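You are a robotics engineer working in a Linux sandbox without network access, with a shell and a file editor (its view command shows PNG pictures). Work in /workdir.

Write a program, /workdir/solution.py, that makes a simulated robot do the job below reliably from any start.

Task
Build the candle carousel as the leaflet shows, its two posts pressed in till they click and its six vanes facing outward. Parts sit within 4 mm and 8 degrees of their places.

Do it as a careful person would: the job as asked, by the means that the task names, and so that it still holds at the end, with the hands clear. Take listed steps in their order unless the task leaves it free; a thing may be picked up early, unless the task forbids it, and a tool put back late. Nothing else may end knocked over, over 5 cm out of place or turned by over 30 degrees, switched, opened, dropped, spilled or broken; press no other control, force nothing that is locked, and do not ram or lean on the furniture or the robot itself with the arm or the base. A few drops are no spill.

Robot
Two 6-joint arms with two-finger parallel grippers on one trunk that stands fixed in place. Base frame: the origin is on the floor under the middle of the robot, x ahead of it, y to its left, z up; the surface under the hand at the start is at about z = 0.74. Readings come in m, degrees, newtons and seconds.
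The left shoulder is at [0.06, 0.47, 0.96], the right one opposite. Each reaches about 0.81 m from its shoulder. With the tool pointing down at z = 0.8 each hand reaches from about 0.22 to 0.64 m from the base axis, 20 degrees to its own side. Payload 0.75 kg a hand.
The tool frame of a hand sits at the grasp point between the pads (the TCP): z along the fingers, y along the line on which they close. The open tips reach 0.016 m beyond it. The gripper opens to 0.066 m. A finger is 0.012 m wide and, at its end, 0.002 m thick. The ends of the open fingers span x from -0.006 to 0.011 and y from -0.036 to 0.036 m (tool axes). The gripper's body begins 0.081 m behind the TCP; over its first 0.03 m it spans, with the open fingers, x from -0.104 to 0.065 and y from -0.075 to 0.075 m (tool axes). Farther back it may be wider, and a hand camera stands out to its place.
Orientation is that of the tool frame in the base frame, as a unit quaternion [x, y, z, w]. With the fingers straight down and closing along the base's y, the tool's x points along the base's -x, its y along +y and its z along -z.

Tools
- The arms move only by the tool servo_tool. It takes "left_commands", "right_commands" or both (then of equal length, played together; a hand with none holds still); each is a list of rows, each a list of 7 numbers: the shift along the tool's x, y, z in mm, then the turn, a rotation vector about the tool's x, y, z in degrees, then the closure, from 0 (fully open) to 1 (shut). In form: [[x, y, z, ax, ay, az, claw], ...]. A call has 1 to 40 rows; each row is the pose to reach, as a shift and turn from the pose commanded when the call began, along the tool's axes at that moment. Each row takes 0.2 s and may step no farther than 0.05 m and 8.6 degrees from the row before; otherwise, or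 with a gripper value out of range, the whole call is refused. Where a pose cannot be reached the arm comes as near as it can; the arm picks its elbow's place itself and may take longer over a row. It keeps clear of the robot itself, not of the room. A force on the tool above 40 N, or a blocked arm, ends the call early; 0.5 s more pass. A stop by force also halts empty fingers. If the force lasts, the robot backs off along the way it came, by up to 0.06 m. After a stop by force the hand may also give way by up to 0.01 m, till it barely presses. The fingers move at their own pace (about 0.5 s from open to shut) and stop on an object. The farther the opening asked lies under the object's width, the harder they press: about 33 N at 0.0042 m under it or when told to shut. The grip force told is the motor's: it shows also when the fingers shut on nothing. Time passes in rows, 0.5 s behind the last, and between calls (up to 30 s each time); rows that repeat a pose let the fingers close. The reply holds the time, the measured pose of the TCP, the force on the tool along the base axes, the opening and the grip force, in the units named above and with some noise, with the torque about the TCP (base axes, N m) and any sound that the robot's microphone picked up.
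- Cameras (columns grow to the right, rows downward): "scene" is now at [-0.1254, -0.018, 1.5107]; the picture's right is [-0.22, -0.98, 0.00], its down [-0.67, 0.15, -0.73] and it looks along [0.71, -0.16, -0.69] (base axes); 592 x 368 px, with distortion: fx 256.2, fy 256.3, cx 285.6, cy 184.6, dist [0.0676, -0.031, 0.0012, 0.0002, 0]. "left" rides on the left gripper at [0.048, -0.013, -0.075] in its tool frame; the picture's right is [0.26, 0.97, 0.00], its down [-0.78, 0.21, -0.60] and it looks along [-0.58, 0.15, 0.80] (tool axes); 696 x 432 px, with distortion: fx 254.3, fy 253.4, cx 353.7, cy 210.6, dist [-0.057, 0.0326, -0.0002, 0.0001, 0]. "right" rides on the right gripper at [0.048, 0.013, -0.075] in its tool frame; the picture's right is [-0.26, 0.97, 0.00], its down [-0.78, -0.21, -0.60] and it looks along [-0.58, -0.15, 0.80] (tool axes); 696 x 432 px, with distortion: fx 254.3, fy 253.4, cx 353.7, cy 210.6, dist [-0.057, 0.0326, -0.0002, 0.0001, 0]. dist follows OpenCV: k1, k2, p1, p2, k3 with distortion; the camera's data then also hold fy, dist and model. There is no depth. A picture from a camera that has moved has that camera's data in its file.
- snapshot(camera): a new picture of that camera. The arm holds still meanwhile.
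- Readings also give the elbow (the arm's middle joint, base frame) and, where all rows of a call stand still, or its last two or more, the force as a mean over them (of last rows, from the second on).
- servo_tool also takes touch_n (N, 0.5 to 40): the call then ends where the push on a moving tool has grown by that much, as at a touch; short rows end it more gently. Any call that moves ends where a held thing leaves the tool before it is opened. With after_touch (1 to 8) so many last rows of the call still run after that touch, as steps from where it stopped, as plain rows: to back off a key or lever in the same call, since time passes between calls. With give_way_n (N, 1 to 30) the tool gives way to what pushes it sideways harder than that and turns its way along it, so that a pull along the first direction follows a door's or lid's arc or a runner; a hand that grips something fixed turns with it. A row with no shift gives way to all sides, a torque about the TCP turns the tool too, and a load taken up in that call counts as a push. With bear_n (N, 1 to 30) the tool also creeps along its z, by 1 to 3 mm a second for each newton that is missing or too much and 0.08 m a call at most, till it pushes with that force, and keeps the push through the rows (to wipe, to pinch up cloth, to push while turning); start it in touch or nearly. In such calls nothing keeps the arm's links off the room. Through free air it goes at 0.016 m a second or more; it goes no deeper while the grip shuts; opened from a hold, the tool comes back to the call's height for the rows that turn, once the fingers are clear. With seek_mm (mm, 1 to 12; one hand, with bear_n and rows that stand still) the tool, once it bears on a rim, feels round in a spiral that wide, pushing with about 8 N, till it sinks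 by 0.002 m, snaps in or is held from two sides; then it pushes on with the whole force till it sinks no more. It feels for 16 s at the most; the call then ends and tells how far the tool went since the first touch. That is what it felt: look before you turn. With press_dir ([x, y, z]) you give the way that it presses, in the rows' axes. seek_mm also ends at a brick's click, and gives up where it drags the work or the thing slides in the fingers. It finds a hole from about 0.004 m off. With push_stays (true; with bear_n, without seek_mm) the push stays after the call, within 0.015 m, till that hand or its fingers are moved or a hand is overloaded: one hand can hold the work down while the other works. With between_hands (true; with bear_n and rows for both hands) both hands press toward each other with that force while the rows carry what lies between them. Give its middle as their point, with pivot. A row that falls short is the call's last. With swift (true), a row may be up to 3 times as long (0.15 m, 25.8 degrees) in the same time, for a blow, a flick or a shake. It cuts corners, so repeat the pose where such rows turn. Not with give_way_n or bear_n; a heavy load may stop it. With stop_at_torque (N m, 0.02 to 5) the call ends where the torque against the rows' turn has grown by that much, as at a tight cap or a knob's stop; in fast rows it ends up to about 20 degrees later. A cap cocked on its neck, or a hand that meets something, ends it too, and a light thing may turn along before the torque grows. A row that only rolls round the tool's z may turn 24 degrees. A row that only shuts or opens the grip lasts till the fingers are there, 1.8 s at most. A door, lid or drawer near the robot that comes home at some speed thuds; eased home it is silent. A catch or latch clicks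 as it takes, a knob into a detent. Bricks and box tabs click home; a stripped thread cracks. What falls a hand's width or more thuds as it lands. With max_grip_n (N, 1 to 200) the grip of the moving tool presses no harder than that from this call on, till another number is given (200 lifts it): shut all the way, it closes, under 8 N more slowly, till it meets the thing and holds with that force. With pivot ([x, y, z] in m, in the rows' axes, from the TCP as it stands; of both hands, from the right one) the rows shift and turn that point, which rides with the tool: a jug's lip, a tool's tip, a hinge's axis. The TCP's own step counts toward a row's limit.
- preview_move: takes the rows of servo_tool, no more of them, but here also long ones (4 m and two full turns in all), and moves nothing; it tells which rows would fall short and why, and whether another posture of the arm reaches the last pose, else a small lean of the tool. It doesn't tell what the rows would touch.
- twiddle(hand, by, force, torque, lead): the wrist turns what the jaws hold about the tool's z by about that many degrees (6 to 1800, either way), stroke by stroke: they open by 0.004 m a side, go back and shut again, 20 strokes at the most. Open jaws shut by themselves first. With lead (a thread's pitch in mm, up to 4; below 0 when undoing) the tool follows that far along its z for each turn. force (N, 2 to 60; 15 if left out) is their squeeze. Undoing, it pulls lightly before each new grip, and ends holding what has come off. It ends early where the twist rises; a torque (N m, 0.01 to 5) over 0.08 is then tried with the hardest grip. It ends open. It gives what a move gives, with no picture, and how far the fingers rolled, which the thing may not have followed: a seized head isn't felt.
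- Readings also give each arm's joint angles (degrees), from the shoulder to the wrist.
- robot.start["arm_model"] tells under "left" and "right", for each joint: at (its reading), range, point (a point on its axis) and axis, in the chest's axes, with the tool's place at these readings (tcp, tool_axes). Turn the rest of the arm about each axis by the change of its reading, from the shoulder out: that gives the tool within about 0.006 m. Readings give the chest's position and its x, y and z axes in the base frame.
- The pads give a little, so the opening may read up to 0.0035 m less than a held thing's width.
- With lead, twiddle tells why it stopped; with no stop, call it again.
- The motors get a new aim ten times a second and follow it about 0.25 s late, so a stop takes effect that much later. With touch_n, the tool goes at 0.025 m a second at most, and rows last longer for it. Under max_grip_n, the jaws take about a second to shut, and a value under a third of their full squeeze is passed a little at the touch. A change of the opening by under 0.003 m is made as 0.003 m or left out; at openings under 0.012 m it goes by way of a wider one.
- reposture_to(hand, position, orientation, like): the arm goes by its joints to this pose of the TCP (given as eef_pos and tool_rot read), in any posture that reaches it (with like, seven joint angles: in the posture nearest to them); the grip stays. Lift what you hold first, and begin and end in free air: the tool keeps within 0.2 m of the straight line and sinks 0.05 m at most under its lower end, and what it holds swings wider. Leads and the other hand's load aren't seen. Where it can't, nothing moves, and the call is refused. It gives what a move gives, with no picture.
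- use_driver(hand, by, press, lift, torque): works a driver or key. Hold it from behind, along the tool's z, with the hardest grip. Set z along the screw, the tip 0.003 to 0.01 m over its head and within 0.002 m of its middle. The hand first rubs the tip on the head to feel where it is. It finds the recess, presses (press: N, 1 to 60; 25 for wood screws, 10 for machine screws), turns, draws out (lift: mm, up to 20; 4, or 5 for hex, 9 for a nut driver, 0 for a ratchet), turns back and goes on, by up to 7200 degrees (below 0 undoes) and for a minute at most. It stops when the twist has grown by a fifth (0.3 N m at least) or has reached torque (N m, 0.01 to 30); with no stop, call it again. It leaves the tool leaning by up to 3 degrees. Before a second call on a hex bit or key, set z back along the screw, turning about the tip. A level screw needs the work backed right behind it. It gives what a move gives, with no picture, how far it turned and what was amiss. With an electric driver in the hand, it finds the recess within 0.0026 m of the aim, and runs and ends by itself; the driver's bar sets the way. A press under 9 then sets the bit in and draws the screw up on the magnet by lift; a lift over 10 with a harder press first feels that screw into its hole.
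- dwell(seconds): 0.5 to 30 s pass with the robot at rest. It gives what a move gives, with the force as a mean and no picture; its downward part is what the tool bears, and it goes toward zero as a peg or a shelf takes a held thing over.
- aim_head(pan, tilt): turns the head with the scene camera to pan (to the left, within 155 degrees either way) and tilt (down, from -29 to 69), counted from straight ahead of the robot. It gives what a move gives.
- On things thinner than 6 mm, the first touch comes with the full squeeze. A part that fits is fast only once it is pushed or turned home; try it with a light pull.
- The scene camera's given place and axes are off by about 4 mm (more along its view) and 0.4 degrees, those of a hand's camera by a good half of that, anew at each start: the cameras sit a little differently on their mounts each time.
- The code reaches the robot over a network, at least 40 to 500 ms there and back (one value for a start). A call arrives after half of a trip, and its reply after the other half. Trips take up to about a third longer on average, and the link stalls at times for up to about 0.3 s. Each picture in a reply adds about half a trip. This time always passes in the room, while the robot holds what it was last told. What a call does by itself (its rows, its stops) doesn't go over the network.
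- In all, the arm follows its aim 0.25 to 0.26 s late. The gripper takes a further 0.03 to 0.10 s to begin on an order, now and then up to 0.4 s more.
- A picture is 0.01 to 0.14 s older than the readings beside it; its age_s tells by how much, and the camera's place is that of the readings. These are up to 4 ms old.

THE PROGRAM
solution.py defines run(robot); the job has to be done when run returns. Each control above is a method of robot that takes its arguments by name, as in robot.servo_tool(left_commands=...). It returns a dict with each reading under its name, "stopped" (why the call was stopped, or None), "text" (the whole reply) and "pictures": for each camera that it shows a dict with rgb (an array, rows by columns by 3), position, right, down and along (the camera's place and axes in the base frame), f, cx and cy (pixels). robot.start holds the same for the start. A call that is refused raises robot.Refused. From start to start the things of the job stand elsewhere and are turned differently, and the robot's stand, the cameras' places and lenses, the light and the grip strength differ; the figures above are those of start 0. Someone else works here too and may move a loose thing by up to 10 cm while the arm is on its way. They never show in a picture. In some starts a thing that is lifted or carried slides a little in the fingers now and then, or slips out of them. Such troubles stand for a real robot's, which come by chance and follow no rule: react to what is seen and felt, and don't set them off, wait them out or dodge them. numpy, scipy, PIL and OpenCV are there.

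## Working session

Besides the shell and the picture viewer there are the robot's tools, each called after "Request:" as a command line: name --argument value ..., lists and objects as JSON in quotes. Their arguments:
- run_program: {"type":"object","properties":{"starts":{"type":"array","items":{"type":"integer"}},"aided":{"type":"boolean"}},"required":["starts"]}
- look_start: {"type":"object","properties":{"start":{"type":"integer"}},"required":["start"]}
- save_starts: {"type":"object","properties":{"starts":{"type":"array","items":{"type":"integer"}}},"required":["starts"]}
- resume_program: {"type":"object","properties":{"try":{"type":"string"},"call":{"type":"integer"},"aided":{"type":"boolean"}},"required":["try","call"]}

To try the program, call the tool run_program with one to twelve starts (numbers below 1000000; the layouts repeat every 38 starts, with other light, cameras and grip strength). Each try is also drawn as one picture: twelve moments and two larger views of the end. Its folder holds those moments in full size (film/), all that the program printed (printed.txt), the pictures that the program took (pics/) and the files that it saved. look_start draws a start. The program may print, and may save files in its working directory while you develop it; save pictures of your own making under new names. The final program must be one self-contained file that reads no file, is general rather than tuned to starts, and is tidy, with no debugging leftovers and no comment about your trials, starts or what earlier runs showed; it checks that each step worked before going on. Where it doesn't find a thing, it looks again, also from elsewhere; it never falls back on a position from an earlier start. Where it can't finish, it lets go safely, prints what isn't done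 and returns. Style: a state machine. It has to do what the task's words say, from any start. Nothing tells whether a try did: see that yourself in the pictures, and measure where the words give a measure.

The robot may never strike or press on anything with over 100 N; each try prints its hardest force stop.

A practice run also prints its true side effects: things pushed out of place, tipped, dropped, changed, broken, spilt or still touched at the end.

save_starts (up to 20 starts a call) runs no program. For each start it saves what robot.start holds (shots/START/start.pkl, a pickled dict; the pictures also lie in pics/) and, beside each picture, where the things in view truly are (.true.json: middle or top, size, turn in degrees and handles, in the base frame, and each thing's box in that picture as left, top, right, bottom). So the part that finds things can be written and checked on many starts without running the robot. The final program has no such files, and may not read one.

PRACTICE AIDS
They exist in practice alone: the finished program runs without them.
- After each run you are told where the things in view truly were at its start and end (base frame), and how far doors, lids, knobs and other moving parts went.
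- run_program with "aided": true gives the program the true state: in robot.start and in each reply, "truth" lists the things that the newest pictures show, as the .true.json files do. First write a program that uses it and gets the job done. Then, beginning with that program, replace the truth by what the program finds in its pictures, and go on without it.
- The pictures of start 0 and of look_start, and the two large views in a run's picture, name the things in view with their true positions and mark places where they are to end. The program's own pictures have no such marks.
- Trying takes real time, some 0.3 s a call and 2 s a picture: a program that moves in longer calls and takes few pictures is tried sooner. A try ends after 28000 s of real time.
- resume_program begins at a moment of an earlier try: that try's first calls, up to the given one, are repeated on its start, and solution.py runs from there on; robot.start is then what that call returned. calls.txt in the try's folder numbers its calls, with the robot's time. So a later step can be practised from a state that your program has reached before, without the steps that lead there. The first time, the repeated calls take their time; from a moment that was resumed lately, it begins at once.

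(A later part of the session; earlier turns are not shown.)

```bash
cd /workdir; cat src/d_view.py src/dd_find.py
```

```text
# ----------------------------------------------------------------------------- pictures

BINS = 8


class Frame:
    """A pose that a fit may change, held to `prior` by the 6 x 6 matrix `hold`; None fixes it."""

    def __init__(self, T, hold=None):
        self.T, self.prior, self.hold = T.copy(), T.copy(), hold


class Body(Frame):
    """A shape at a pose; it hides what lies behind it or within `halo` of that."""

    def __init__(self, shape, T, hold=None, halo=-0.3 * MM):
        super().__init__(T, hold)
        self.shape, self.halo = shape, halo


def holding(shift, spin, R=np.eye(3), lever=(0, 0, 0)):
    """The hold for a pose known to `shift` mm, at `lever` from its origin, and to `spin` degrees.

    Each is one number, or three along the axes of R.
    """
    spread = np.r_[np.ones(3) * shift * MM, np.ones(3) * spin * DEG]
    hold = np.kron(np.eye(2), R.T)
    hold[:3, 3:] = R.T @ np.cross(np.eye(3), lever).T
    return hold / spread[:, None]


def camera_pose(picture):
    axes = np.array([picture["right"], picture["down"], picture["along"]]).T
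    return pose(Rotation.from_matrix(axes).as_matrix(), picture["position"])


def direction_bin(normal):
    return np.rint(np.arctan2(normal[..., 1], normal[..., 0]) * BINS / np.pi).astype(int) % BINS


def grid(*spans):
    """All combinations of values, each given as (half its range, its step)."""
    return np.array(list(itertools.product(*(np.arange(-half, half + step / 2, step) for half, step in spans))))


class View(Frame):
    """A picture freed of its distortion, with the camera's pose and the strength of its edges."""

    def __init__(self, picture, T=None, hold=None, arm=None):
        super().__init__(camera_pose(picture) if T is None else T, hold)
        self.arm = arm
        self.f = np.array([picture["f"], picture.get("fy", picture["f"])])
        self.c = np.array([picture["cx"], picture["cy"]])
        K = np.array([[self.f[0], 0, self.c[0]], [0, self.f[1], self.c[1]], [0, 0, 1]])
        self.size = np.array(picture["rgb"].shape[1::-1])
        u, v = cv2.initUndistortRectifyMap(K, np.array(picture.get("dist", np.zeros(5)), float), None, K,
                                           tuple(self.size), cv2.CV_32FC1)
        self.rgb = cv2.remap(np.ascontiguousarray(picture["rgb"]), u, v, cv2.INTER_CUBIC, None, cv2.BORDER_REPLICATE)
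        self.free = (u > 2) & (v > 2) & (u < self.size[0] - 3) & (v < self.size[1] - 3)
        self.soft = cv2.GaussianBlur(np.sqrt(self.rgb.astype(np.float32) + 10), (0, 0), 0.8)
        self.screens = []  # the robot's own parts as they stood

    def project(self, P, T=None):
        """Pixels and depths of points, for this camera's pose or others."""
        Q = apply(inv(self.T if T is None else T), P)
        return Q[..., :2] / np.maximum(Q[..., 2:], 1e-3) * self.f + self.c, Q[..., 2]

    def rays(self, uv):
        xy = (np.asarray(uv, float) - self.c) / self.f
        return unit(np.concatenate([xy, np.ones_like(xy[..., :1])], -1)) @ self.T[:3, :3].T

    def on_level(self, uv, z):
        ray = self.rays(uv)
        return self.T[:3, 3] + ray * ((z - self.T[2, 3]) / np.minimum(ray[..., 2], -1e-3))[..., None]

    def at(self, layer, uv, outside=0):
        u, v = np.rint(uv[..., 0]).astype(int), np.rint(uv[..., 1]).astype(int)
        inside = (u >= 0) & (v >= 0) & (u < self.size[0]) & (v < self.size[1])
        return np.where(inside, layer[v * inside, u * inside], outside)

    def strength(self, slack):
        """For each of BINS directions, how sure (to 255) an edge across it lies within `slack` pixels."""
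        gx, gy = (cv2.Sobel(self.soft, cv2.CV_32F, *d, scale=1 / 8) for d in ((1, 0), (0, 1)))
        xx, yy, xy = (cv2.GaussianBlur((a * b).mean(2), (0, 0), 0.7) for a, b in ((gx, gx), (gy, gy), (gx, gy)))
        size = np.sqrt(np.hypot(xx - yy, 2 * xy))
        floor = 0.03 + 2.5 * np.median(size[self.free])
        sure = 255 * size ** 2 / (size ** 2 + floor ** 2) * size / (cv2.dilate(size, np.ones((5, 5))) + 1e-6)
        twice = np.arctan2(2 * xy, xx - yy)
        layers = ((sure * np.maximum(np.cos(twice - 2 * np.pi * k / BINS), 0) ** 2).astype(np.uint8) for k in range(BINS))
        disc = cv2.getStructuringElement(cv2.MORPH_ELLIPSE, (2 * slack + 1,) * 2)
        return np.array([cv2.GaussianBlur(cv2.dilate(layer, disc), (0, 0), 0.6 * slack) for layer in layers])

    def best_camera(self, body, cameras, slack):
        """The one among camera poses under which a body's edges best meet the picture's."""
        P, tangent, weight = (values[::2] for values in self.edges_of(body)[1:])
        layers, direction = self.strength(slack), direction_bin(self.normals(P, tangent)[1])
        layers[:, ~self.free] = 64
        layers = np.pad(layers, ((0, 0), (1, 1), (1, 1)), constant_values=64)
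        scores = []
        for some in np.array_split(cameras, 1 + len(cameras) // 500):
            u, v = np.moveaxis(np.clip(np.rint(self.project(P, some)[0]), -1, self.size).astype(int) + 1, -1, 0)
            scores.append(layers[direction, v, u] @ weight)
        return cameras[np.argmax(np.concatenate(scores))]

    def normals(self, P, tangent, T=None):
        uv, depth = self.project(P, T)
        along = self.project(P + tangent * 1e-4, T)[0] - uv
        return uv, unit(along[..., ::-1] * [1, -1]), depth, norm(along) * depth / (1e-4 * self.f[0])

    def edges_of(self, body, others=()):
        """The body's edge points that show here: their numbers, places, tangents and weights."""
        P, tangent, weight, _ = body.shape.outline(apply(inv(body.T), self.T[:3, 3]))
        P, tangent = apply(body.T, P), tangent @ body.T[:3, :3].T
        uv, _, depth, spread = self.normals(P, tangent)
        keep = np.flatnonzero((weight > 0) & (depth > 0.02) & (spread > 0.25) & self.at(self.free, uv, False))
        keep = keep[self.shows(P[keep], [body] + [other for other in others if other is not body])]
        return keep, P[keep], tangent[keep], weight[keep]

    def shows(self, P, others=()):
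        """Which points neither the robot nor the other bodies hide."""
        clear = np.ones(len(P), bool)
        for other in (*self.screens, *others):
            back = inv(other.T)
            clear[clear] = ~other.shape.hides(apply(back, P[clear]), apply(back, self.T[:3, 3]), other.halo)
        return clear

    def covered(self, bodies, grow=0):
        """The pixels that bodies cover."""
        mask = np.zeros(self.free.shape, np.uint8)
        for body in bodies:
            for hull, _ in body.shape.hulls:
                Q = apply(inv(self.T) @ body.T, hull.points)
                front, behind = Q[Q[:, 2] > 0.005], Q[Q[:, 2] <= 0.005]
                if len(front):
                    cut = front[:, None] + (behind - front[:, None]) * ((front[:, None, 2:] - 0.005)
                                                                        / (front[:, None, 2:] - behind[:, 2:]))
                    Q = np.vstack([front, cut.reshape(-1, 3)])
                    cv2.fillConvexPoly(mask, cv2.convexHull((Q[:, :2] / Q[:, 2:] * self.f + self.c).astype(np.int32)), 1)
        return cv2.dilate(mask, np.ones((2 * grow + 1,) * 2)) > 0

    def find_edges(self, uv, normal, reach):
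        """For each pixel, how far along its normal the likeliest edge lies, and how sure that is."""
        n = int(reach) + 2
        steps = np.arange(-n, n + 1, dtype=float)
        line = uv[:, None] + normal[:, None] * steps[:, None]
        side = (normal[:, ::-1] * [1, -1])[:, None]
        profile = sum(cv2.remap(self.soft, (line + k * side).astype(np.float32), None, cv2.INTER_LINEAR, None,
                                cv2.BORDER_REPLICATE) for k in (-1.5, 0, 1.5)) / 3
        slope = np.sqrt(np.mean((profile[:, 2:] - profile[:, :-2]) ** 2, 2)) / 2
        before, size, after = slope[:, :-2], slope[:, 1:-1], slope[:, 2:]
        place = steps[2:-2] + np.clip(0.5 * (after - before) / np.maximum(2 * size - before - after, 1e-6), -1, 1)
        sure = size ** 2 / (size ** 2 + 0.1 ** 2) * (size >= before) * (size > after)
        sure = sure * self.at(self.free, line[:, 2:-2], False)
        best = np.argmax(sure * size ** 0.3 * np.exp(-0.5 * (place / (0.6 * reach)) ** 2), 1)
        rows = np.arange(len(uv))
        return place[rows, best], sure[rows, best]

    def pull(self, P, normal):
        """How many pixels along its normal each point moves per metre of shift."""
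        Q = apply(inv(self.T), P)
        g = normal * self.f / Q[:, 2:]
        return np.c_[g, -np.sum(g * Q[:, :2], 1) / Q[:, 2]] @ self.T[:3, :3].T


def fit(views, bodies, others=(), reaches=(6, 4, 3, 2, 2), riders=(), noise=2.0):
    """Moves the free views and bodies till the edges of the bodies, and of what rides on them, lie on the pictures'."""
    free = [frame for frame in (*views, *bodies) if frame.hold is not None]
    slot = {id(frame): slice(6 * i, 6 * i + 6) for i, frame in enumerate(free)}
    for reach in reaches:
        matches = []
        for rider in riders:
            rider.T = rider.parent.T @ rider.local
        for view, shown in itertools.product(views, (*bodies, *riders)):
            body = shown.parent if shown in riders else shown
            if view.hold is not None or body.hold is not None:
                _, P, tangent, weight = view.edges_of(shown, (*bodies, *others))
                if len(P):
                    uv, normal = view.normals(P, tangent)[:2]
                    offset, sure = view.find_edges(uv, normal, reach)
                    matches.append((view, body, apply(inv(body.T), P), normal, np.sum(uv * normal, 1) + offset,
                                    weight * sure))
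        for _ in range(3):
            H, g = np.zeros((6 * len(free),) * 2), np.zeros(6 * len(free))
            for frame in free:
                s = slot[id(frame)]
                H[s, s] = frame.hold.T @ frame.hold
                g[s] = H[s, s] @ gap(frame.prior, frame.T)
            for view, body, local, normal, goal, weight in matches:
                P = apply(body.T, local)
                miss = goal - np.sum(view.project(P)[0] * normal, 1)
                w = weight / (1 + (miss / (0.3 * reach)) ** 2) / noise ** 2
                pull = view.pull(P, normal)
                parts = [(slot[id(frame)], sign * np.c_[pull, np.cross(P - frame.T[:3, 3], pull)])
                         for frame, sign in ((view, -1), (body, 1)) if frame.hold is not None]
                for s, J in parts:
                    g[s] += J.T @ (w * miss)
                    for s2, J2 in parts:
                        H[s, s2] += (J.T * w) @ J2
            step = np.linalg.solve(H, g)
            for frame in free:
                frame.T = nudged(frame.T, step[slot[id(frame)]])
    spread = np.linalg.inv(H)
    for frame in free:
        frame.spread = spread[slot[id(frame)], slot[id(frame)]]


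def agreement(views, body, others=()):
    """The share of a body's visible edge points that lie on edges of the pictures, and their number."""
    hits = count = 0.0
    for view in views:
        _, P, tangent, weight = view.edges_of(body, others)
        if len(P):
            uv, normal, depth, _ = view.normals(P, tangent)
            offset, sure = view.find_edges(uv, normal, 2)
            hits += np.sum(weight * sure * (np.abs(offset) < 1 + 0.2 * MM * view.f[0] / depth))
            count += weight.sum()
    return hits / max(count, 1), count


# ----------------------------------------------------------------------------- finding parts

UNSEEN = 0.3   # the edge strength counted where a picture shows nothing
BORDER = 64
SIGHTS = unit(np.random.default_rng(0).normal(size=(250, 3)))
PALE, DARK = ((-0.14, -0.1, 4.6), (0.22, 0.5, 6)), ((0.12, 0.1, 3.8), (0.55, 1.2, 5.45))
RED, GREEN = ((0.25, -0.2, 4), (2, 0.22, 6)), ((-0.9, 0.35, 3.8), (-0.2, 1.4, 6))
# For each kind: its colour as ranges of log(r/g), log(g/b) and log(brightness), and points that show it.
COLOURS = {
    "base": (DARK, [(x, y, 17) for x in (-25, 25) for y in (-50, 0, 50)]),
    "tealight": (RED, [(x, y, 15) for x in (-9, 9) for y in (-9, 9)]),
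    "post": (PALE, [(0, 0, z) for z in (18, 50, 80, 110)]),
    "rotor": (PALE, [(x, y, 22) for x in (-22, 22) for y in (-22, 22)]),
    "tree": (GREEN, [(0, 0, z) for z in (11, 19, 27, 35)]),
    "bridge": (DARK, [(0, y, 4) for y in (-55, -20, 20, 55)]),
    "hub": (DARK, [(x, y, 10) for x in (-18, 18) for y in (-18, 18)]),
    "vane": (PALE, [(0, 0, 22), (22, 0, 26), (42, 0, 26), (58, 0, 26)]),
}


def attitudes(kind):
    """The ways a loose part may stand, lie or lean."""
    if kind in ("vane", "bridge"):
        ways = itertools.product(range(0, 360, 9), (-18, -6, 6, 18, 30), range(0, 360, 20)) if kind == "vane" else \
            itertools.product(range(0, 180, 4), (0, 90, 180), (-10, -5, 0, 5, 10))
        return euler("ZYX", *np.array(list(ways)).T * DEG)
    tilts = dict(tealight=(0, 15, 30, 90), hub=(0, 12, 24, 150, 180), rotor=(0, 10, 20, 27, 35, 100, 108),
                 post=(0, 76, 83, 90), tree=(0, 25, 90, 105, 120))[kind]
    step = 5 * MM / SHAPES[kind].radius
    return np.vstack([euler("ZY", np.linspace(0, 2 * np.pi, 1 + int(2 * np.pi * np.sin(tilt) / step), False), tilt)
                      for tilt in np.array(tilts) * DEG])


@functools.cache
def sketches(kind):
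    """A few edge points, with their tangents, that show from each of SIGHTS."""
    shape, found = SHAPES[kind], []
    for sight in SIGHTS:
        eye = shape.middle + 0.3 * sight
        P, tangent, weight, out = shape.outline(eye)
        keep = (weight > 0) & (norm(out) > 0) & (np.abs(tangent @ sight) < 0.9) & ~shape.hides(P, eye)
        keep = np.flatnonzero(keep)
        chosen = [keep[0]]
        while len(chosen) < 32:
            chosen.append(keep[norm(np.cross(P[keep, None] - P[chosen], sight)).min(1).argmax()])
        found.append([P[chosen], tangent[chosen]])
    return np.array(found)


def tint_of(soft):
    return 2 * np.log(soft) @ np.array([[1, 0, 1 / 3], [-1, 1, 1 / 3], [0, -1, 1 / 3]], np.float32)


class Evidence:
    """What one picture says for one kind of part: its edge strengths and where its colour shows."""

    def __init__(self, view, kind, known, slack, covers=()):
        self.view, self.kind = view, kind
        (low, high), self.cores = COLOURS[kind][0], np.array(COLOURS[kind][1]) * MM
        tint = tint_of(view.soft)
        colour = cv2.GaussianBlur(np.all((tint > low) & (tint < high), 2).astype(np.float32), (0, 0), slack)
        layers = np.concatenate([view.strength(slack), [colour * 255]]).astype(np.uint8)
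        for body in known:
            P, tangent = view.edges_of(body)[1:3]
            ends = np.rint([view.project(P + side * tangent * body.shape.step * MM / 2)[0] for side in (-1, 1)])
            lines, direction = np.swapaxes(ends, 0, 1).astype(np.int32), direction_bin(view.normals(P, tangent)[1])
            for k, layer in enumerate(layers[:BINS]):
                explained = np.full(layer.shape, 255, np.uint8)
                cv2.polylines(explained, lines[(direction - k + 1) % BINS < 3], False, UNSEEN * 255, 2 * slack + 3)
                np.minimum(layer, explained, layer)
        layers[:, ~view.free | view.covered([*view.screens, Body(LEAFLET, np.eye(4))]) | view.covered(covers, 6)] = UNSEEN * 255
        self.layers = np.pad(layers, ((0, 0), (BORDER, BORDER), (BORDER, BORDER)), constant_values=UNSEEN * 255)

    def colour(self, P):
        return self.view.at(self.layers[BINS, BORDER:, BORDER:], self.view.project(P)[0], UNSEEN * 255) / 255

    def marks(self, T):
        """How well the holes in a part's top show at each pose; from 0 to 1."""
        edges = SHAPES[self.kind].edges
        P, tangent = np.hsplit(edges[np.sum(edges[:, 6:9] * edges[:, 9:12], 1) > 0.99, :6], 2)
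        uv, normal = self.view.normals(apply(T, P), tangent @ np.swapaxes(T[:, :3, :3], 1, 2))[:2]
        u, v = np.moveaxis(np.rint(np.clip(uv, -1, self.view.size)).astype(int) + BORDER, -1, 0)
        return self.layers[direction_bin(normal), v, u].mean(1) / 255

    def score(self, T, shifts=np.zeros((1, 3))):
        """How well each pose (rows), moved by each small shift (columns), fits; from 0 to 1."""
        view, middle = self.view, SHAPES[self.kind].middle
        sight = np.argmax((apply(inv(T), view.T[:3, 3]) - middle) @ SIGHTS.T, 1)
        P, tangent = np.moveaxis(sketches(self.kind)[sight], 1, 0)
        uv, normal = view.normals(apply(T, P), tangent @ np.swapaxes(T[:, :3, :3], 1, 2))[:2]
        layer = np.c_[direction_bin(normal), np.full((len(T), len(self.cores)), BINS)]
        uv = np.clip(np.hstack([uv, view.project(apply(T, self.cores))[0]]), -BORDER / 2, view.size + BORDER / 2 - 2)
        centre = apply(T, middle).mean(0)
        moves = np.clip(view.project(centre + shifts)[0] - view.project(centre)[0], -BORDER / 2, BORDER / 2)
        height, width = self.layers.shape[1:]
        places = (np.rint(uv + BORDER) @ [1, width] + layer * height * width).astype(np.int32)
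        values = self.layers.ravel()[places.T[..., None] + (np.rint(moves) @ [1, width]).astype(np.int32)]
        edges, colour = values[:P.shape[1]].sum(0, np.uint16), values[P.shape[1]:].sum(0, np.uint16)
        return (0.7 * edges / P.shape[1] + 0.3 * colour / len(self.cores)) / 255


def floors(spot, radius, bodies):
    """The heights on which something near a spot may rest."""
    around = spot + grid((1, 0.5), (1, 0.5), (0, 1)) * radius
    tops = np.full(len(around), -MAT_THICK * MM)
    for body in bodies:
        P = apply(inv(body.T), around)[:, :2]
        for _, _, low, high in body.shape.solids:
            if (high - low)[:2].min() > 0.02 > (high - low)[2]:
                below = np.all((P > low[:2]) & (P < high[:2]), 1)
                tops[below] = np.maximum(tops[below], body.T[2, 3] + high[2])
    return np.unique(np.round(tops / 0.003)) * 0.003


def witnesses(views, spot, bodies, most):
    """The numbers of the nearest views that show a spot."""
    seeing = [i for i, view in enumerate(views) if view.project(spot)[1] > 0.04
              and view.at(view.free, view.project(spot)[0], False) and view.shows(spot[None], bodies)[0]]
    return sorted(seeing, key=lambda i: norm(views[i].T[:3, 3] - spot))[:most]


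def guesses(kind, views, spots, bodies, shelves):
    """Poses of a kind of part near some spots that fit the pictures roughly, the best first."""
    shape, R = SHAPES[kind], attitudes(kind)
    lowest = (shape.corners @ R[:, 2].T).min(0)
    resting = pose(R, -R @ shape.middle * [1, 1, 0] - np.outer(lowest, Z))
    shifts = grid((0.0175, 0.005), (0.0175, 0.005), (0, 1))
    rough, fine = (functools.cache(lambda i, slack=slack: Evidence(views[i], kind, bodies, slack)) for slack in (3, 1))
    found = []
    for spot in spots:
        seeing = witnesses(views, spot + Z * 0.02, bodies, 4)
        for floor in floors(spot, shape.radius, shelves) if seeing else ():
            around = spot + grid((0.028, 0.004), (0.028, 0.004), (0.012, 0.006)) + Z * (floor + 0.015)
            if np.mean([rough(i).colour(around) for i in seeing], 0).max() < 0.5:
                continue
            T = shifted(resting, spot + Z * floor)
            score = np.zeros((len(T), len(shifts)))
            for n, i in enumerate(seeing):
                score += rough(i).score(T, shifts)
                if n < len(seeing) - 1:
                    best = np.argsort(-score.max(1))[:max(len(T) // 3, 30)]
                    T, score = T[best], score[best]
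            order = np.argsort(-score.max(1))
            leaders = np.unique(np.rint(angle(T[order, :3, 2], Z) / (15 * DEG)), return_index=True)[1]  # of each tilt
            for k in order[sorted({0, 1, 2, *np.sort(leaders)[:3]})]:
                found.append((score[k].max() / (len(seeing) + 0.1), shifted(T[k], shifts[score[k].argmax()]), seeing))
    rough.cache_clear()
    chance = np.random.default_rng(0)
    better = []
    for _, T, seeing in sorted(found, key=lambda guess: -guess[0])[:24 + len(found) // 10]:
        for spread in (1.0, 0.7, 0.5, 0.3):
            tries = chance.normal(size=(40, 6)) * spread * np.r_[[0.003] * 3, [0.004 / shape.radius] * 3]
            tries = nudged(T @ pose(p=shape.middle), tries * (np.arange(40) > 0)[:, None]) @ pose(p=-shape.middle)
            score = sum(fine(i).score(tries)[:, 0] for i in seeing) / (len(seeing) + 0.1)
            T = tries[np.argmax(score)]
        better.append((score.max(), T))
    return sorted(better, key=lambda guess: -guess[0])


def verdict(part, views, bodies):
    """How well a part's edges and colour show where it is thought to be, from 0 to 1; and on how many points."""
    share, count = agreement(views, part, bodies)
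    (low, high), cores = COLOURS[part.kind][0], apply(part.T, np.array(COLOURS[part.kind][1]) * MM)
    matches = []
    for view in views:
        uv = view.project(cores)[0]
        u, v = np.rint(uv[view.at(view.free, uv, False) & view.shows(cores, bodies)]).astype(int).T
        tint = tint_of(view.soft[v, u])
        matches += list(np.all((tint > low) & (tint < high), -1))
    return share * (0.6 + 0.4 * (np.mean(matches) if matches else 0.7)), count


def distinct(kind, guessed, most):
    """The first of the guessed poses that differ from all before them."""
    kept = []
    for _, T in guessed:
        cores = apply(T, np.array(COLOURS[kind][1]) * MM if kind in ("vane", "post") else SHAPES[kind].middle[None])
        if len(kept) < most and all(norm(cores - other).max() > 0.006 or abs(T[:3, 2] @ T0[:3, 2]) < 0.95
                                    or T[2, 2] * T0[2, 2] < -0.1 for T0, other in kept):
            kept.append((T, cores))
    return [T for T, _ in kept]
```

```bash
cd /workdir; cat src/e_arm.py src/f_plan.py
```

```text
# ----------------------------------------------------------------------------- arms

SHOULDERS = {"left": np.array([0.06, 0.47, 0.96]), "right": np.array([0.06, -0.47, 0.96])}
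UPPER, BEND, FORE, HAND = np.hypot(0.3, 0.05955), np.arctan2(0.05955, 0.3), 0.3, 0.1997
LIMITS = np.array([[-120, -95, 20, -160, 10, -168], [120, 69, 140, 160, 120, 168]]) * DEG
FULL_OPENING = 0.066
TIP = np.array([2.0, 0, 16]) * MM                               # the middle of the fingertips in the tool frame
STIFFNESS = np.array([140, 280, 400, 85, 130, 85])              # N m a radian
MASSES = (0.8, (0, 0, 0.18)), (0.75, (0, 0, 0.15)), (0.85, (-0.008, 0, -0.115))
SAG = np.array([0, 0.17, 0.1, 0.6, 0.45, 0.6]) * DEG            # for each N m of weight
FRICTION = np.array([0.13, 0.55, 0.38, 0.18, 0.22, 0.18]) * DEG
LOADED_FRICTION = np.array([0, 0.075, 0, 0, 0, 0]) * DEG
CALIBRATION = np.array([7 * MM] * 3 + [0.6 * DEG] * 3 + [3 * DEG] * 6 + [2 * MM] * 3 + [0.25 * DEG] * 3)
STEADINESS = np.diag([0.3 * MM] * 3 + [0.06 * DEG] * 3) ** 2


def links(q):
    """The poses of upper arm, forearm and tool, seen from the shoulder."""
    q = np.moveaxis(q, -1, 0)
    upper, fore = euler("ZY", q[0], q[1] + BEND), euler("ZY", q[0], q[1] + q[2])
    hand = fore @ euler("ZYZ", *q[3:])
    elbow = upper[..., 2] * UPPER
    return pose(upper), pose(fore, elbow), pose(hand, elbow + fore[..., 2] * FORE + hand[..., 2] * HAND)


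def joints_for(T):
    """The joint angles that give a tool pose seen from the shoulder; NaN where it is out of reach."""
    x, y, z = np.moveaxis(T[..., :3, 3] - T[..., :3, 2] * HAND, -1, 0)
    cos = (x * x + y * y + z * z - UPPER ** 2 - FORE ** 2) / (2 * UPPER * FORE)
    bend, swing = np.arccos(np.clip(cos, -1, 1)), np.arctan2(y, x)
    lean = np.arctan2(np.hypot(x, y), z) - np.arctan2(FORE * np.sin(bend), UPPER + FORE * np.cos(bend))
    M = np.swapaxes(euler("ZY", swing, lean + bend), -1, -2) @ T[..., :3, :3]
    q = np.stack([swing, lean - BEND, bend + BEND, np.arctan2(M[..., 1, 2], M[..., 0, 2]),
                  np.arccos(np.clip(M[..., 2, 2], -1, 1)), np.arctan2(M[..., 2, 1], -M[..., 2, 0])], -1)
    return np.where((cos > 1)[..., None], np.nan, q)


def jacobian(q):
    return gap(links(q + 1e-6 * np.eye(6))[2], links(q)[2]).T / 1e-6


def lead(q, slack):
    """How far the joints' aims lie beyond their angles, against the arm's weight and their friction."""
    probes = np.asarray(q)[..., None, :] + np.vstack([np.zeros(6), 1e-6 * np.eye(6)])
    energy = 9.81 * sum(mass * apply(T, middle)[..., 2] for T, (mass, middle) in zip(links(probes), MASSES))
    burden = (energy[..., 1:] - energy[..., :1]) / 1e-6
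    return SAG * burden + slack * (FRICTION + LOADED_FRICTION * np.abs(burden))


def hand_bodies(T, opening):
    fingers = [Body(shape, T @ pose(p=Y * side * opening / 2), halo=1 * MM) for shape, side in zip(FINGERS, (1, -1))]
    return fingers + [Body(PALM, T, halo=3 * MM)]


class Trouble(Exception):
    """A step went wrong in a way that a fresh look may mend."""


class Arm:
    """One arm: where it truly is, as its camera has taught, and how to move it against its friction."""

    def __init__(self, robot, side):
        self.robot, self.side = robot, side
        self.shoulder = pose(p=SHOULDERS[side])
        self.stand = self.shoulder.copy()
        self.errors = np.zeros(18)  # of the stand, the joints' zeros and the camera's mount
        self.doubt = np.diag(CALIBRATION ** 2)
        self.sightings = []
        self.slack = np.zeros(6)    # from -1 to 1: which way each joint's friction is taken up
        self.rest = np.array([-15 * np.sign(SHOULDERS[side][1]), -25, 100, 0, 85, 0]) * DEG
        self.claw = 0.0
        self.clicks = 0
        self.held = None
        self.other = None
        self.venture = None         # the tool pose that the hand is working toward
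        self.mishaps = []           # those that came to nothing in the step at hand
        self.read(robot.start)
        self.aim = self.q + lead(self.q, 0)
        self.mount = inv(self.reading) @ camera_pose(robot.start["pictures"][side])

    def read(self, reply):
        self.reply = reply
        self.reading = pose(Rotation.from_quat(reply[self.side + "_tool_rot"]).as_matrix(), reply[self.side + "_eef_pos"])
        self.q = joints_for(inv(self.shoulder) @ self.reading)
        self.opening = reply[self.side + "_grip_width"]

    def servo(self, rows, **options):
        """Plays rows, and tells why they ended early if they did."""
        reply = self.robot.servo_tool(**{self.side + "_commands": rows}, **options)
        self.read(reply)
        self.other.read(reply)
        self.clicks += "snap" in reply["text"]
        if reply["stopped"] or "out of reach" in reply["text"]:
            self.slack, self.aim = np.zeros(6), self.q
            return reply["stopped"] or "out of reach"
        return None

    def links(self, q=None, errors=None):
        errors = self.errors if errors is None else errors
        stand = nudged(self.stand, errors[..., :6])
        return [stand @ T for T in links((self.q if q is None else q) + errors[..., 6:12])]

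    def tool(self, q=None):
        return self.links(q)[2]

    def lens(self, errors=None):
        """The camera's pose in the tool frame."""
        return nudged(self.mount, (self.errors if errors is None else errors)[..., 12:])

    def solve(self, T):
        """Joint readings for tool poses in the world; NaN where the joints' ranges forbid them."""
        q = joints_for(inv(nudged(self.stand, self.errors[:6])) @ T) - self.errors[6:12]
        return np.where(np.all((q > LIMITS[0]) & (q < LIMITS[1]), -1, keepdims=True), q, np.nan)

    def bodies(self):
        upper, fore, tool = self.links()
        return hand_bodies(tool, self.opening) + [Body(UPPER_ARM, upper, halo=5 * MM), Body(FOREARM, fore, halo=5 * MM)]

    def camera(self, q):
        """The camera's pose at joint readings q, and how it changes with each of the errors."""
        errors = self.errors + np.vstack([np.zeros(18), 1e-6 * np.eye(18)])
        T = self.links(np.asarray(q)[..., None, :], errors)[2] @ self.lens(errors)
        return T[..., 0, :, :], np.swapaxes(gap(T[..., 1:, :, :], T[..., :1, :, :]), -1, -2) / 1e-6

    def vagueness(self):
        """How far the tool may lie from where it is thought to be."""
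        J = self.camera(self.q)[1][:3]
        return np.sqrt(np.linalg.eigvalsh(J @ self.doubt @ J.T)[-1])

    def learn(self, q, T, spread):
        """Fits the errors anew, with one more sighting of the camera's true pose."""
        self.sightings.append((q, T, np.linalg.inv(spread + STEADINESS)))
        q, T, weight = map(np.array, zip(*self.sightings))
        for _ in range(3):
            expected, J = self.camera(q)
            miss = gap(T, expected)
            trust = 1 / (1 + np.einsum("ni,nij,nj->n", miss, weight, miss) / 30 * (len(q) > 5))
            JW = np.swapaxes(J, 1, 2) @ weight * trust[:, None, None]
            self.doubt = np.linalg.inv((JW @ J).sum(0) + np.diag(CALIBRATION ** -2))
            self.errors = self.errors + self.doubt @ (np.einsum("nij,nj->i", JW, miss) - self.errors / CALIBRATION ** 2)

    def send(self, goals):
        """Moves the joints' aims through the given ones, a row each where the rows' limits allow."""
        aims = [self.aim]
        for goal in goals:
            for n in itertools.count(1):
                steps = np.linspace(aims[-1], goal, n + 1)
                T = links(steps)[2]
                step = gap(T[1:], T[:-1])
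                if norm(step[:, :3]).max() < 0.049 and norm(step[:, 3:]).max() < 8.4 * DEG:
                    break
            aims += list(steps[1:])
        T = links(np.array(aims))[2]
        for first in range(0, len(T) - 1, 40):
            rows = inv(T[first]) @ T[first + 1:first + 41]
            rows = np.c_[rows[:, :3, 3] / MM, turn_of(rows[:, :3, :3]) / DEG, np.full(len(rows), self.claw)]
            self.aim = aims[first + len(rows)]
            stop = self.servo(rows.tolist())
            if stop:
                raise Trouble(f"the {self.side} arm was stopped: {stop}")

    def follow(self, path, speed=1.0):
        """Moves through joint readings, taking up each joint's friction the way it is to go."""
        path = np.vstack([self.q, path])
        fine = np.vstack([np.linspace(a, b, 8, endpoint=False) for a, b in zip(path, path[1:])] + [path[-1]])
        T = links(fine)[2]
        step = gap(T[1:], T[:-1])
        length = np.r_[0, np.cumsum(np.maximum(norm(step[:, :3]) / 0.044, norm(step[:, 3:]) / (7.6 * DEG)) + 1e-9)]
        pace = np.ones(int(np.ceil(length[-1] / speed)))
        pace = np.r_[0.5, pace, 0.5, 0.2] if len(pace) > 1 and speed > 0.2 else pace
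        marks = np.r_[0, np.cumsum(pace)] / pace.sum() * length[-1]
        rows = np.stack([np.interp(marks, length, column) for column in fine.T], 1)
        slack = [self.slack]
        for change in np.diff(rows, axis=0):
            slack.append(slack[-1] + np.clip(np.abs(change) / (0.06 * DEG), 0, 1) * (np.sign(change) - slack[-1]))
        self.slack = slack[-1]
        self.send(rows + lead(rows, np.array([slack[1]] + slack[1:])))
        idle = lead(self.q, 0)
        moved = ((self.q - path[0]) * self.slack > 0.2 * DEG) & (np.abs(self.slack) > 0.7)
        felt = np.clip((self.aim - self.q - idle) / (lead(self.q, 1) - idle), -1, 1)
        self.slack = np.where(moved, np.sign(self.slack), felt)
        self.aim = self.q + lead(self.q, self.slack)

    def postures(self, *poses):
        """The joint readings along straight lines through tool poses."""
        way, poses = [], (self.tool(), *poses)
        for start, end in zip(poses, poses[1:]):
            step = gap(end, start)
            n = 1 + int(max(norm(step[:3]) / 0.012, norm(step[3:]) / (3 * DEG)))
            way += list(nudged(start, np.outer(np.arange(1, n + 1) / n, step)))
        path = self.solve(np.array(way))
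        if not np.abs(np.diff(np.vstack([self.q, path]), axis=0)).max() < 60 * DEG:
            raise Trouble(f"the {self.side} arm is at the end of its reach")
        return path

    def line(self, *poses, speed=0.25):
        self.follow(self.postures(*poses), speed)

    def peck(self, T, lift, learning):
        """Rises above a tool pose and comes down on it, each time with the joints' friction set alike.

        With `learning` the way is free, so where it ends beside the pose, the aims are taken to be off by that.
        """
        top, bottom = self.postures(shifted(T, lift))[-1], self.postures(T)[-1]
        slack = np.where(bottom > top, 1, -1)
        run_up = top - slack * np.maximum(0.2 * DEG - np.abs(bottom - top) / 2, 0)
        way = np.linspace(top, bottom, 5)[[0, 0, 1, 2, 3, 4]]
        self.send([run_up + lead(top, -slack)] * 2 + list(way + lead(way, slack)))
        blocked = norm((self.tool() - T)[:3, 3]) > 11 * MM
        self.aim = self.aim + 0.65 * (learning and not blocked) * (self.q - bottom)
        self.relax()
        if blocked:
            raise Trouble(f"something is in the {self.side} hand's way")

    def sink(self, shift, force=np.zeros(3), twist=np.eye(4)):
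        """Moves on slowly from where the tool is, with a push behind it."""
        start, end = self.q, self.postures(shifted(twist @ self.tool(), shift))[-1]
        slack = np.clip((end - start) / (0.02 * DEG * norm(shift) / MM), -1, 1)
        way = np.linspace(start, end, 2 + int(norm(shift) / (2.5 * MM)))
        self.send(way + lead(way, slack) + self.torques(force) / STIFFNESS)
        self.relax()

    def torques(self, force):
        """What the joints have to give for the fingertips to push with a force in the world."""
        force, q = self.stand[:3, :3].T @ force, self.q + self.errors[6:12]
        return jacobian(q).T @ np.r_[force, np.cross(links(q)[2][:3, :3] @ TIP, force)]

    def bear(self, force):
        """Changes the aims, by what the motors tell of their effort, so that they push with a force."""
        felt = self.reply.get(self.side + "_mean force", self.reply[self.side + "_contact_force"])
        given = -jacobian(self.q).T @ np.r_[felt, self.reply[self.side + "_wrist_torque"]]
        aim = self.aim + 0.8 * (self.torques(force) - given) / STIFFNESS
        self.slack = np.zeros(6)
        self.send([(self.aim + aim) / 2] + [aim] * 4)

    def relax(self):
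        """Gives up any push, so that the arm neither creeps nor springs; a joint that moves tells of a wrong aim."""
        self.slack = np.zeros(6)
        for _ in range(2):
            before, idle = self.q, self.q + lead(self.q, 0)
            if np.abs(idle - self.aim).max() > 0.12 * DEG:
                self.send(np.linspace(self.aim, idle, 3)[1:])
            moved = np.abs(self.q - before) > 0.35 * DEG
            self.aim = np.where(moved, self.q + lead(self.q, 0.7 * np.sign(self.q - before)), self.aim)
            if not moved.any():
                break

    def grip(self, opening, force=200):
        self.claw = float(np.clip(1 - opening / FULL_OPENING, 0, 1))
        self.servo([[0.0] * 6 + [self.claw]] * 2, max_grip_n=force)
# ----------------------------------------------------------------------------- grasps and room to move

BACK_OFF = 0.04
PLAY = 0.011  # how much wider than a thing the fingers open
SWAY = 0.025  # how far a slender thing may lean in its hole
TURNS = pose(turn(Z, np.arange(24) * 15 * DEG))
SYMMETRY = dict(tealight=TURNS, post=TURNS, rotor=TURNS, tree=TURNS, hub=TURNS, bridge=TURNS[::12], vane=TURNS[:1])
Grasp = collections.namedtuple("Grasp", "T width cost firm")


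def pinches(point, width, tilts, depths, R=np.eye(3), cost=0.0, firm=True, sides=(0,)):
    """Tool poses that close along R's y on a point, leaning from R's -z, with the tips `depths` mm past it."""
    for tilt, depth, side in itertools.product(tilts, depths, sides):
        axes = R @ turn(Y, tilt * DEG) @ turn(Z, side * DEG) @ DOWN
        T = pose(axes, np.array(point) * MM - axes @ (TIP - Z * depth * MM))
        yield Grasp(T, width * MM, cost + 0.15 * (max(depths) - depth) + 0.3 * abs(tilt) / 90, firm)


def grasps_of(kind):
    slight, steep, any_way = np.arange(-50, 51, 10), np.arange(-60, 61, 15), np.arange(-180, 180, 20)
    across, both = turn(Z, 90 * DEG), (0, 180)
    if kind == "tealight":
        found = [*pinches((0, 0, 10), 38, np.arange(-55, 56, 5), (1, 3)),
                 *pinches((0, 0, 6), 38, 180 + slight, (2,), firm=False)]
    elif kind == "post":
        found = [g for z in (35, 60, 85, 105) for g in pinches((0, 0, z), 16, any_way, (6,))]
    elif kind == "rotor":
        found = [g for z in (50, 85) for g in pinches((0, 0, z), 14, any_way, (6,))]
    elif kind == "tree":
        found = [g for z, width, cost in ((13, 22.5, 0.2), (25, 18, 0), (37, 13, 0.2))
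                 for g in pinches((0, 0, z), width, np.arange(-170, 180, 10), (5,), cost=cost)]
    elif kind == "bridge":
        found = [g for y in (-50, -25, 0, 25, 50)
                 for g in pinches((0, y, 4.4), 24, steep, (2,), across, abs(y) / 50, sides=both)]
    elif kind == "hub":
        found = [*pinches((0, 0, 24), 19.2, np.arange(-70, 71, 10), (5,)),
                 *pinches((34, 0, 7.6), 15.2, (60, 90, 120), (4,), turn(X, 90 * DEG), 1.0, False, both)]
    else:
        found = [*pinches((0, 0, 28), 11.7, slight, (5,), sides=both),
                 *pinches((0, 0, 24), 11.7, any_way[np.abs(any_way) > 50], (4,), cost=0.5, firm=False, sides=both)]
        for tilt, y, z in ((-80, 1.5, 35), (-70, 0.7, 33.7), (-60, 0, 32.3), (-50, -1, 30.7), (-40, -2, 29.4), (-30, 1, 30),
                           (-20, 0, 30), (-10, -2.5, 29.5), (0, -4.5, 29.5), (15, -5.7, 30), (35, -5.7, 31.5)):
            found += pinches((0, y, z), 11.7, (tilt,), (0,), across, 0.4 + abs(tilt + 30) / 60, sides=both)
        for R in (np.eye(3), across):
            found += pinches((0, 0, 7), 6.8, any_way[np.abs(any_way) > 70], (3,), R, 0.5, False, both)
        for x in (32, 50):
            found += pinches((x, 0, BLADE_HEIGHT), 2, any_way, (3,), BLADE @ turn(X, 90 * DEG), 0.5, False, both)
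    found = Grasp(*map(np.array, zip(*found)))
    fits = hand_room(found.T, found.width + PLAY, [Body(SHAPES[kind], np.eye(4))], 2 * MM) > 0.5 * MM
    return Grasp(*(values[fits] for values in found))


def clearance(shape, T, obstacles, far):
    """For each pose of a shape, how far it stays from the obstacles, up to `far`.

    A slender thing could pass between the skin points of the robot's coarse shapes, so its spine is tried as well.
    """
    least = np.full(len(T), far)
    for body in obstacles:
        local = inv(body.T) @ T
        near = np.flatnonzero(body.shape.distance(apply(local, shape.middle), shape.radius + far) < shape.radius + far)
        for some in np.array_split(near, 1 + len(near) // 100) if len(near) else ():
            distance = body.shape.distance(apply(local[some], shape.skin).reshape(-1, 3), far)
            least[some] = np.minimum(least[some], distance.reshape(len(some), -1).min(1))
            if shape.step > 5 and len(body.shape.spine):
                radius, height = body.shape.spine.T
                distance = shape.distance(apply(inv(local[some]), np.outer(height, Z)).reshape(-1, 3), far + 0.015)
                least[some] = np.minimum(least[some], (distance.reshape(len(some), -1) - radius - SWAY * height).min(1))
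    return least


def hand_room(T, opening, obstacles, far):
    apart = np.multiply.outer(opening * np.ones(len(T)) / 2, Y)
    room = clearance(PALM, T, obstacles, far + 5 * MM) - 5 * MM
    for shape, side in zip(FINGERS, (1, -1)):
        on = room > 0
        room[on] = np.minimum(room[on], clearance(shape, T[on] @ pose(p=side * apart[on]), obstacles, far))
    return room


GRASPS = {kind: grasps_of(kind) for kind in COUNTS}
NOTCH = 0.009  # the opening with which the fingertips push a tree along
PUSHING = euler("ZYZ", *np.array(list(itertools.product(
    range(-70, 71, 10), range(-84, -47, 4), range(0, 360, 15)))).T * DEG) @ DOWN


def arm_room(arm, q, opening, obstacles, far, load=None):
    """How far the arm, and a part that it holds, stay from the obstacles and from its own shoulder at each posture."""
    upper, fore, tool = arm.links(q)
    wrist, tip = apply(tool, -Z * HAND) - upper[:, :3, 3], (tool - upper)[:, :3, 3]
    room = np.min([hand_room(tool, opening, obstacles, far), norm(wrist[:, :2]) - 0.08, norm(tip) - 0.2], 0)
    for shape, T in [(FOREARM, fore), (UPPER_ARM, upper)] + ([(load.shape, tool @ load.grasp)] if load else []):
        on = room > 0
        room[on] = np.minimum(room[on], clearance(shape, T[on], obstacles, far))
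    return room


def strain(q):
    """How awkward postures are: stretched, with the wrist straight or twisted, or near a joint's end."""
    q = q / DEG
    cost = (np.maximum(56 - q[..., 2], 0) / 11) ** 2 + (np.maximum(32 - q[..., 4], 0) / 12) ** 2
    cost += (q[..., 3] / 90) ** 2 + (q[..., 5] / 200) ** 2 + (np.maximum(np.abs(q[..., 5]) - 145, 0) / 15) ** 2
    return np.nan_to_num(cost + (np.maximum(q[..., 4] - 105, 0) / 10) ** 2, nan=np.inf)


def backed(T, by=BACK_OFF):
    return T @ pose(p=-Z * by)


def reaching(arm, places, grasps, rise, obstacles, care=1):
    """The cost of each grasp (rows) on a part at each place (columns); `care` weighs awkward postures.

    The hand has to get there open, straight along its fingers, and to move the part by `rise`.
    """
    T = places[None] @ grasps.T[:, None]
    q = arm.solve(np.stack([T, backed(T, BACK_OFF / 2), backed(T), shifted(T, rise)], 2))
    cost = care * (strain(q).max(2) + 0.5 * strain(q[:, :, 0]))
    for mishap in arm.mishaps:
        cost += 2.5 * np.exp(-np.sum(((T - mishap) / [0.5, 0.5, 0.5, 0.02]) ** 2, (2, 3)))
    cost[~(np.abs(q - q[:, :, :1]).max((2, 3)) < 50 * DEG)] = np.inf
    opening = np.broadcast_to(grasps.width[:, None] + PLAY, cost.shape)
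    for stage, least in enumerate((0.6 * MM, 2 * MM, 5 * MM, 2 * MM)):
        on = np.isfinite(cost)
        room = arm_room(arm, q[:, :, stage][on], opening[on], obstacles, least + 4 * MM)
        cost[on] += np.where(room > least, ((least + 4 * MM - room) / (4 * MM)) ** 2, np.inf)
    return cost


@functools.cache
def pairings(kind):
    """The cost of one hand with each grasp meeting the other with each grasp, at each of the part's like turns."""
    grasps, spins = GRASPS[kind], SYMMETRY[kind][::3] if len(SYMMETRY[kind]) > 2 else SYMMETRY[kind]
    cost = np.full((len(grasps.T), len(grasps.T), len(spins)), np.inf)
    if kind != "tealight":
        for i, (T, width) in enumerate(zip(grasps.T, grasps.width)):
            cost[i] = meeting(T, width, spins[None] @ grasps.T[:, None], grasps.width[:, None])
    return cost, spins


def meeting(T, width, others, widths):
    """The cost of a hand at T meeting a second one at each of the other poses, on the same part."""
    apart = angle(others[..., :3, 2], T[:3, 2]) / DEG
    cost = np.where(apart > 65, (np.maximum(110 - apart, 0) / 45) ** 2, np.inf)
    openings = np.broadcast_to(widths + PLAY, cost.shape)
    for first, second in ((T, others), (T, backed(others, 0.02)), (backed(T, 0.02), others)):
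        on = np.isfinite(cost)
        room = hand_room(second[on], openings[on], hand_bodies(first, width + PLAY), 12 * MM)
        cost[on] += np.where(room > 4 * MM, ((12 * MM - room) / (8 * MM)) ** 2, np.inf)
    return cost


def route(arm, goal, obstacles, margin, chance):
    """Joint postures that lead the arm clear of the obstacles to a goal, or None."""
    levers = np.array([0.6, 0.6, 0.45, 0.2, 0.2, 0.12])
    ends = np.array([arm.q, goal])
    at_ends, places = arm_room(arm, ends, arm.opening, obstacles, margin, arm.held), arm.tool(ends)[:, :3, 3]

    def clear(a, b):
        q = np.linspace(a, b, 2 + int(np.abs(b - a) @ levers / 0.014))[1:]
        from_ends = norm(arm.tool(q)[:, None, :3, 3] - places)
        needed = np.minimum((np.minimum(at_ends, 0.8 * at_ends) - 1 * MM + margin * from_ends / 0.15).min(1), 0.9 * margin)
        return all(np.all(arm_room(arm, q[k::4], arm.opening, obstacles, margin, arm.held) > needed[k::4])
                   for k in range(min(4, len(q))))

    def shortened(path):
        if len(path) < 3:
            return path[1:]
        k = next(k for k in range(len(path) - 1, 0, -1) if k == 1 or clear(path[0], path[k]))
        return [path[k]] + shortened(path[k:])

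    if clear(*ends):
        return [goal]
    trees = [[[q]] for q in ends]  # the ways that lead out from either end
    for attempt in range(300):
        own, other = trees[attempt % 2], trees[1 - attempt % 2]
        way = own[chance.integers(len(own))]
        if chance.random() < 0.5:
            T = backed(arm.tool(way[-1]), chance.uniform(0, 0.06))
            q = arm.solve(shifted(T, chance.normal(size=3) * 0.015 + Z * chance.uniform(0, 0.08)))
        else:
            lift = chance.uniform(0, 30) * np.array([0, -1, 0.4, 0, 0.3, 0])
            q = np.clip(way[-1] + (lift + chance.normal(size=6) * min(attempt / 4, 15)) * DEG, *LIMITS)
        if np.isfinite(q).all() and clear(way[-1], q):
            own.append(way + [q])
            for meet in (other[0], other[-1], max(other, key=lambda way: arm.tool(way[-1])[2, 3]))[:len(other)]:
                if clear(q, meet[-1]):
                    path = own[-1] + meet[::-1]
                    return shortened(path[::-1] if attempt % 2 else path)
    return None


def facing(point, distances, elevations, rolls=(0, 45, -45, 90, -90, 180)):
    """Tool poses from which the hand's camera sees a point beyond the fingertips."""
    ways = itertools.product(np.arange(0, 360, 20), elevations, rolls, distances)
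    azimuth, elevation, roll, distance = np.array(list(ways), float).T
    R = euler("ZYZ", azimuth * DEG, (elevation - 90) * DEG, roll * DEG) @ DOWN
    return pose(R, point - (R @ np.c_[0.02 + 0 * distance, 0 * distance, distance][..., None])[..., 0])
```

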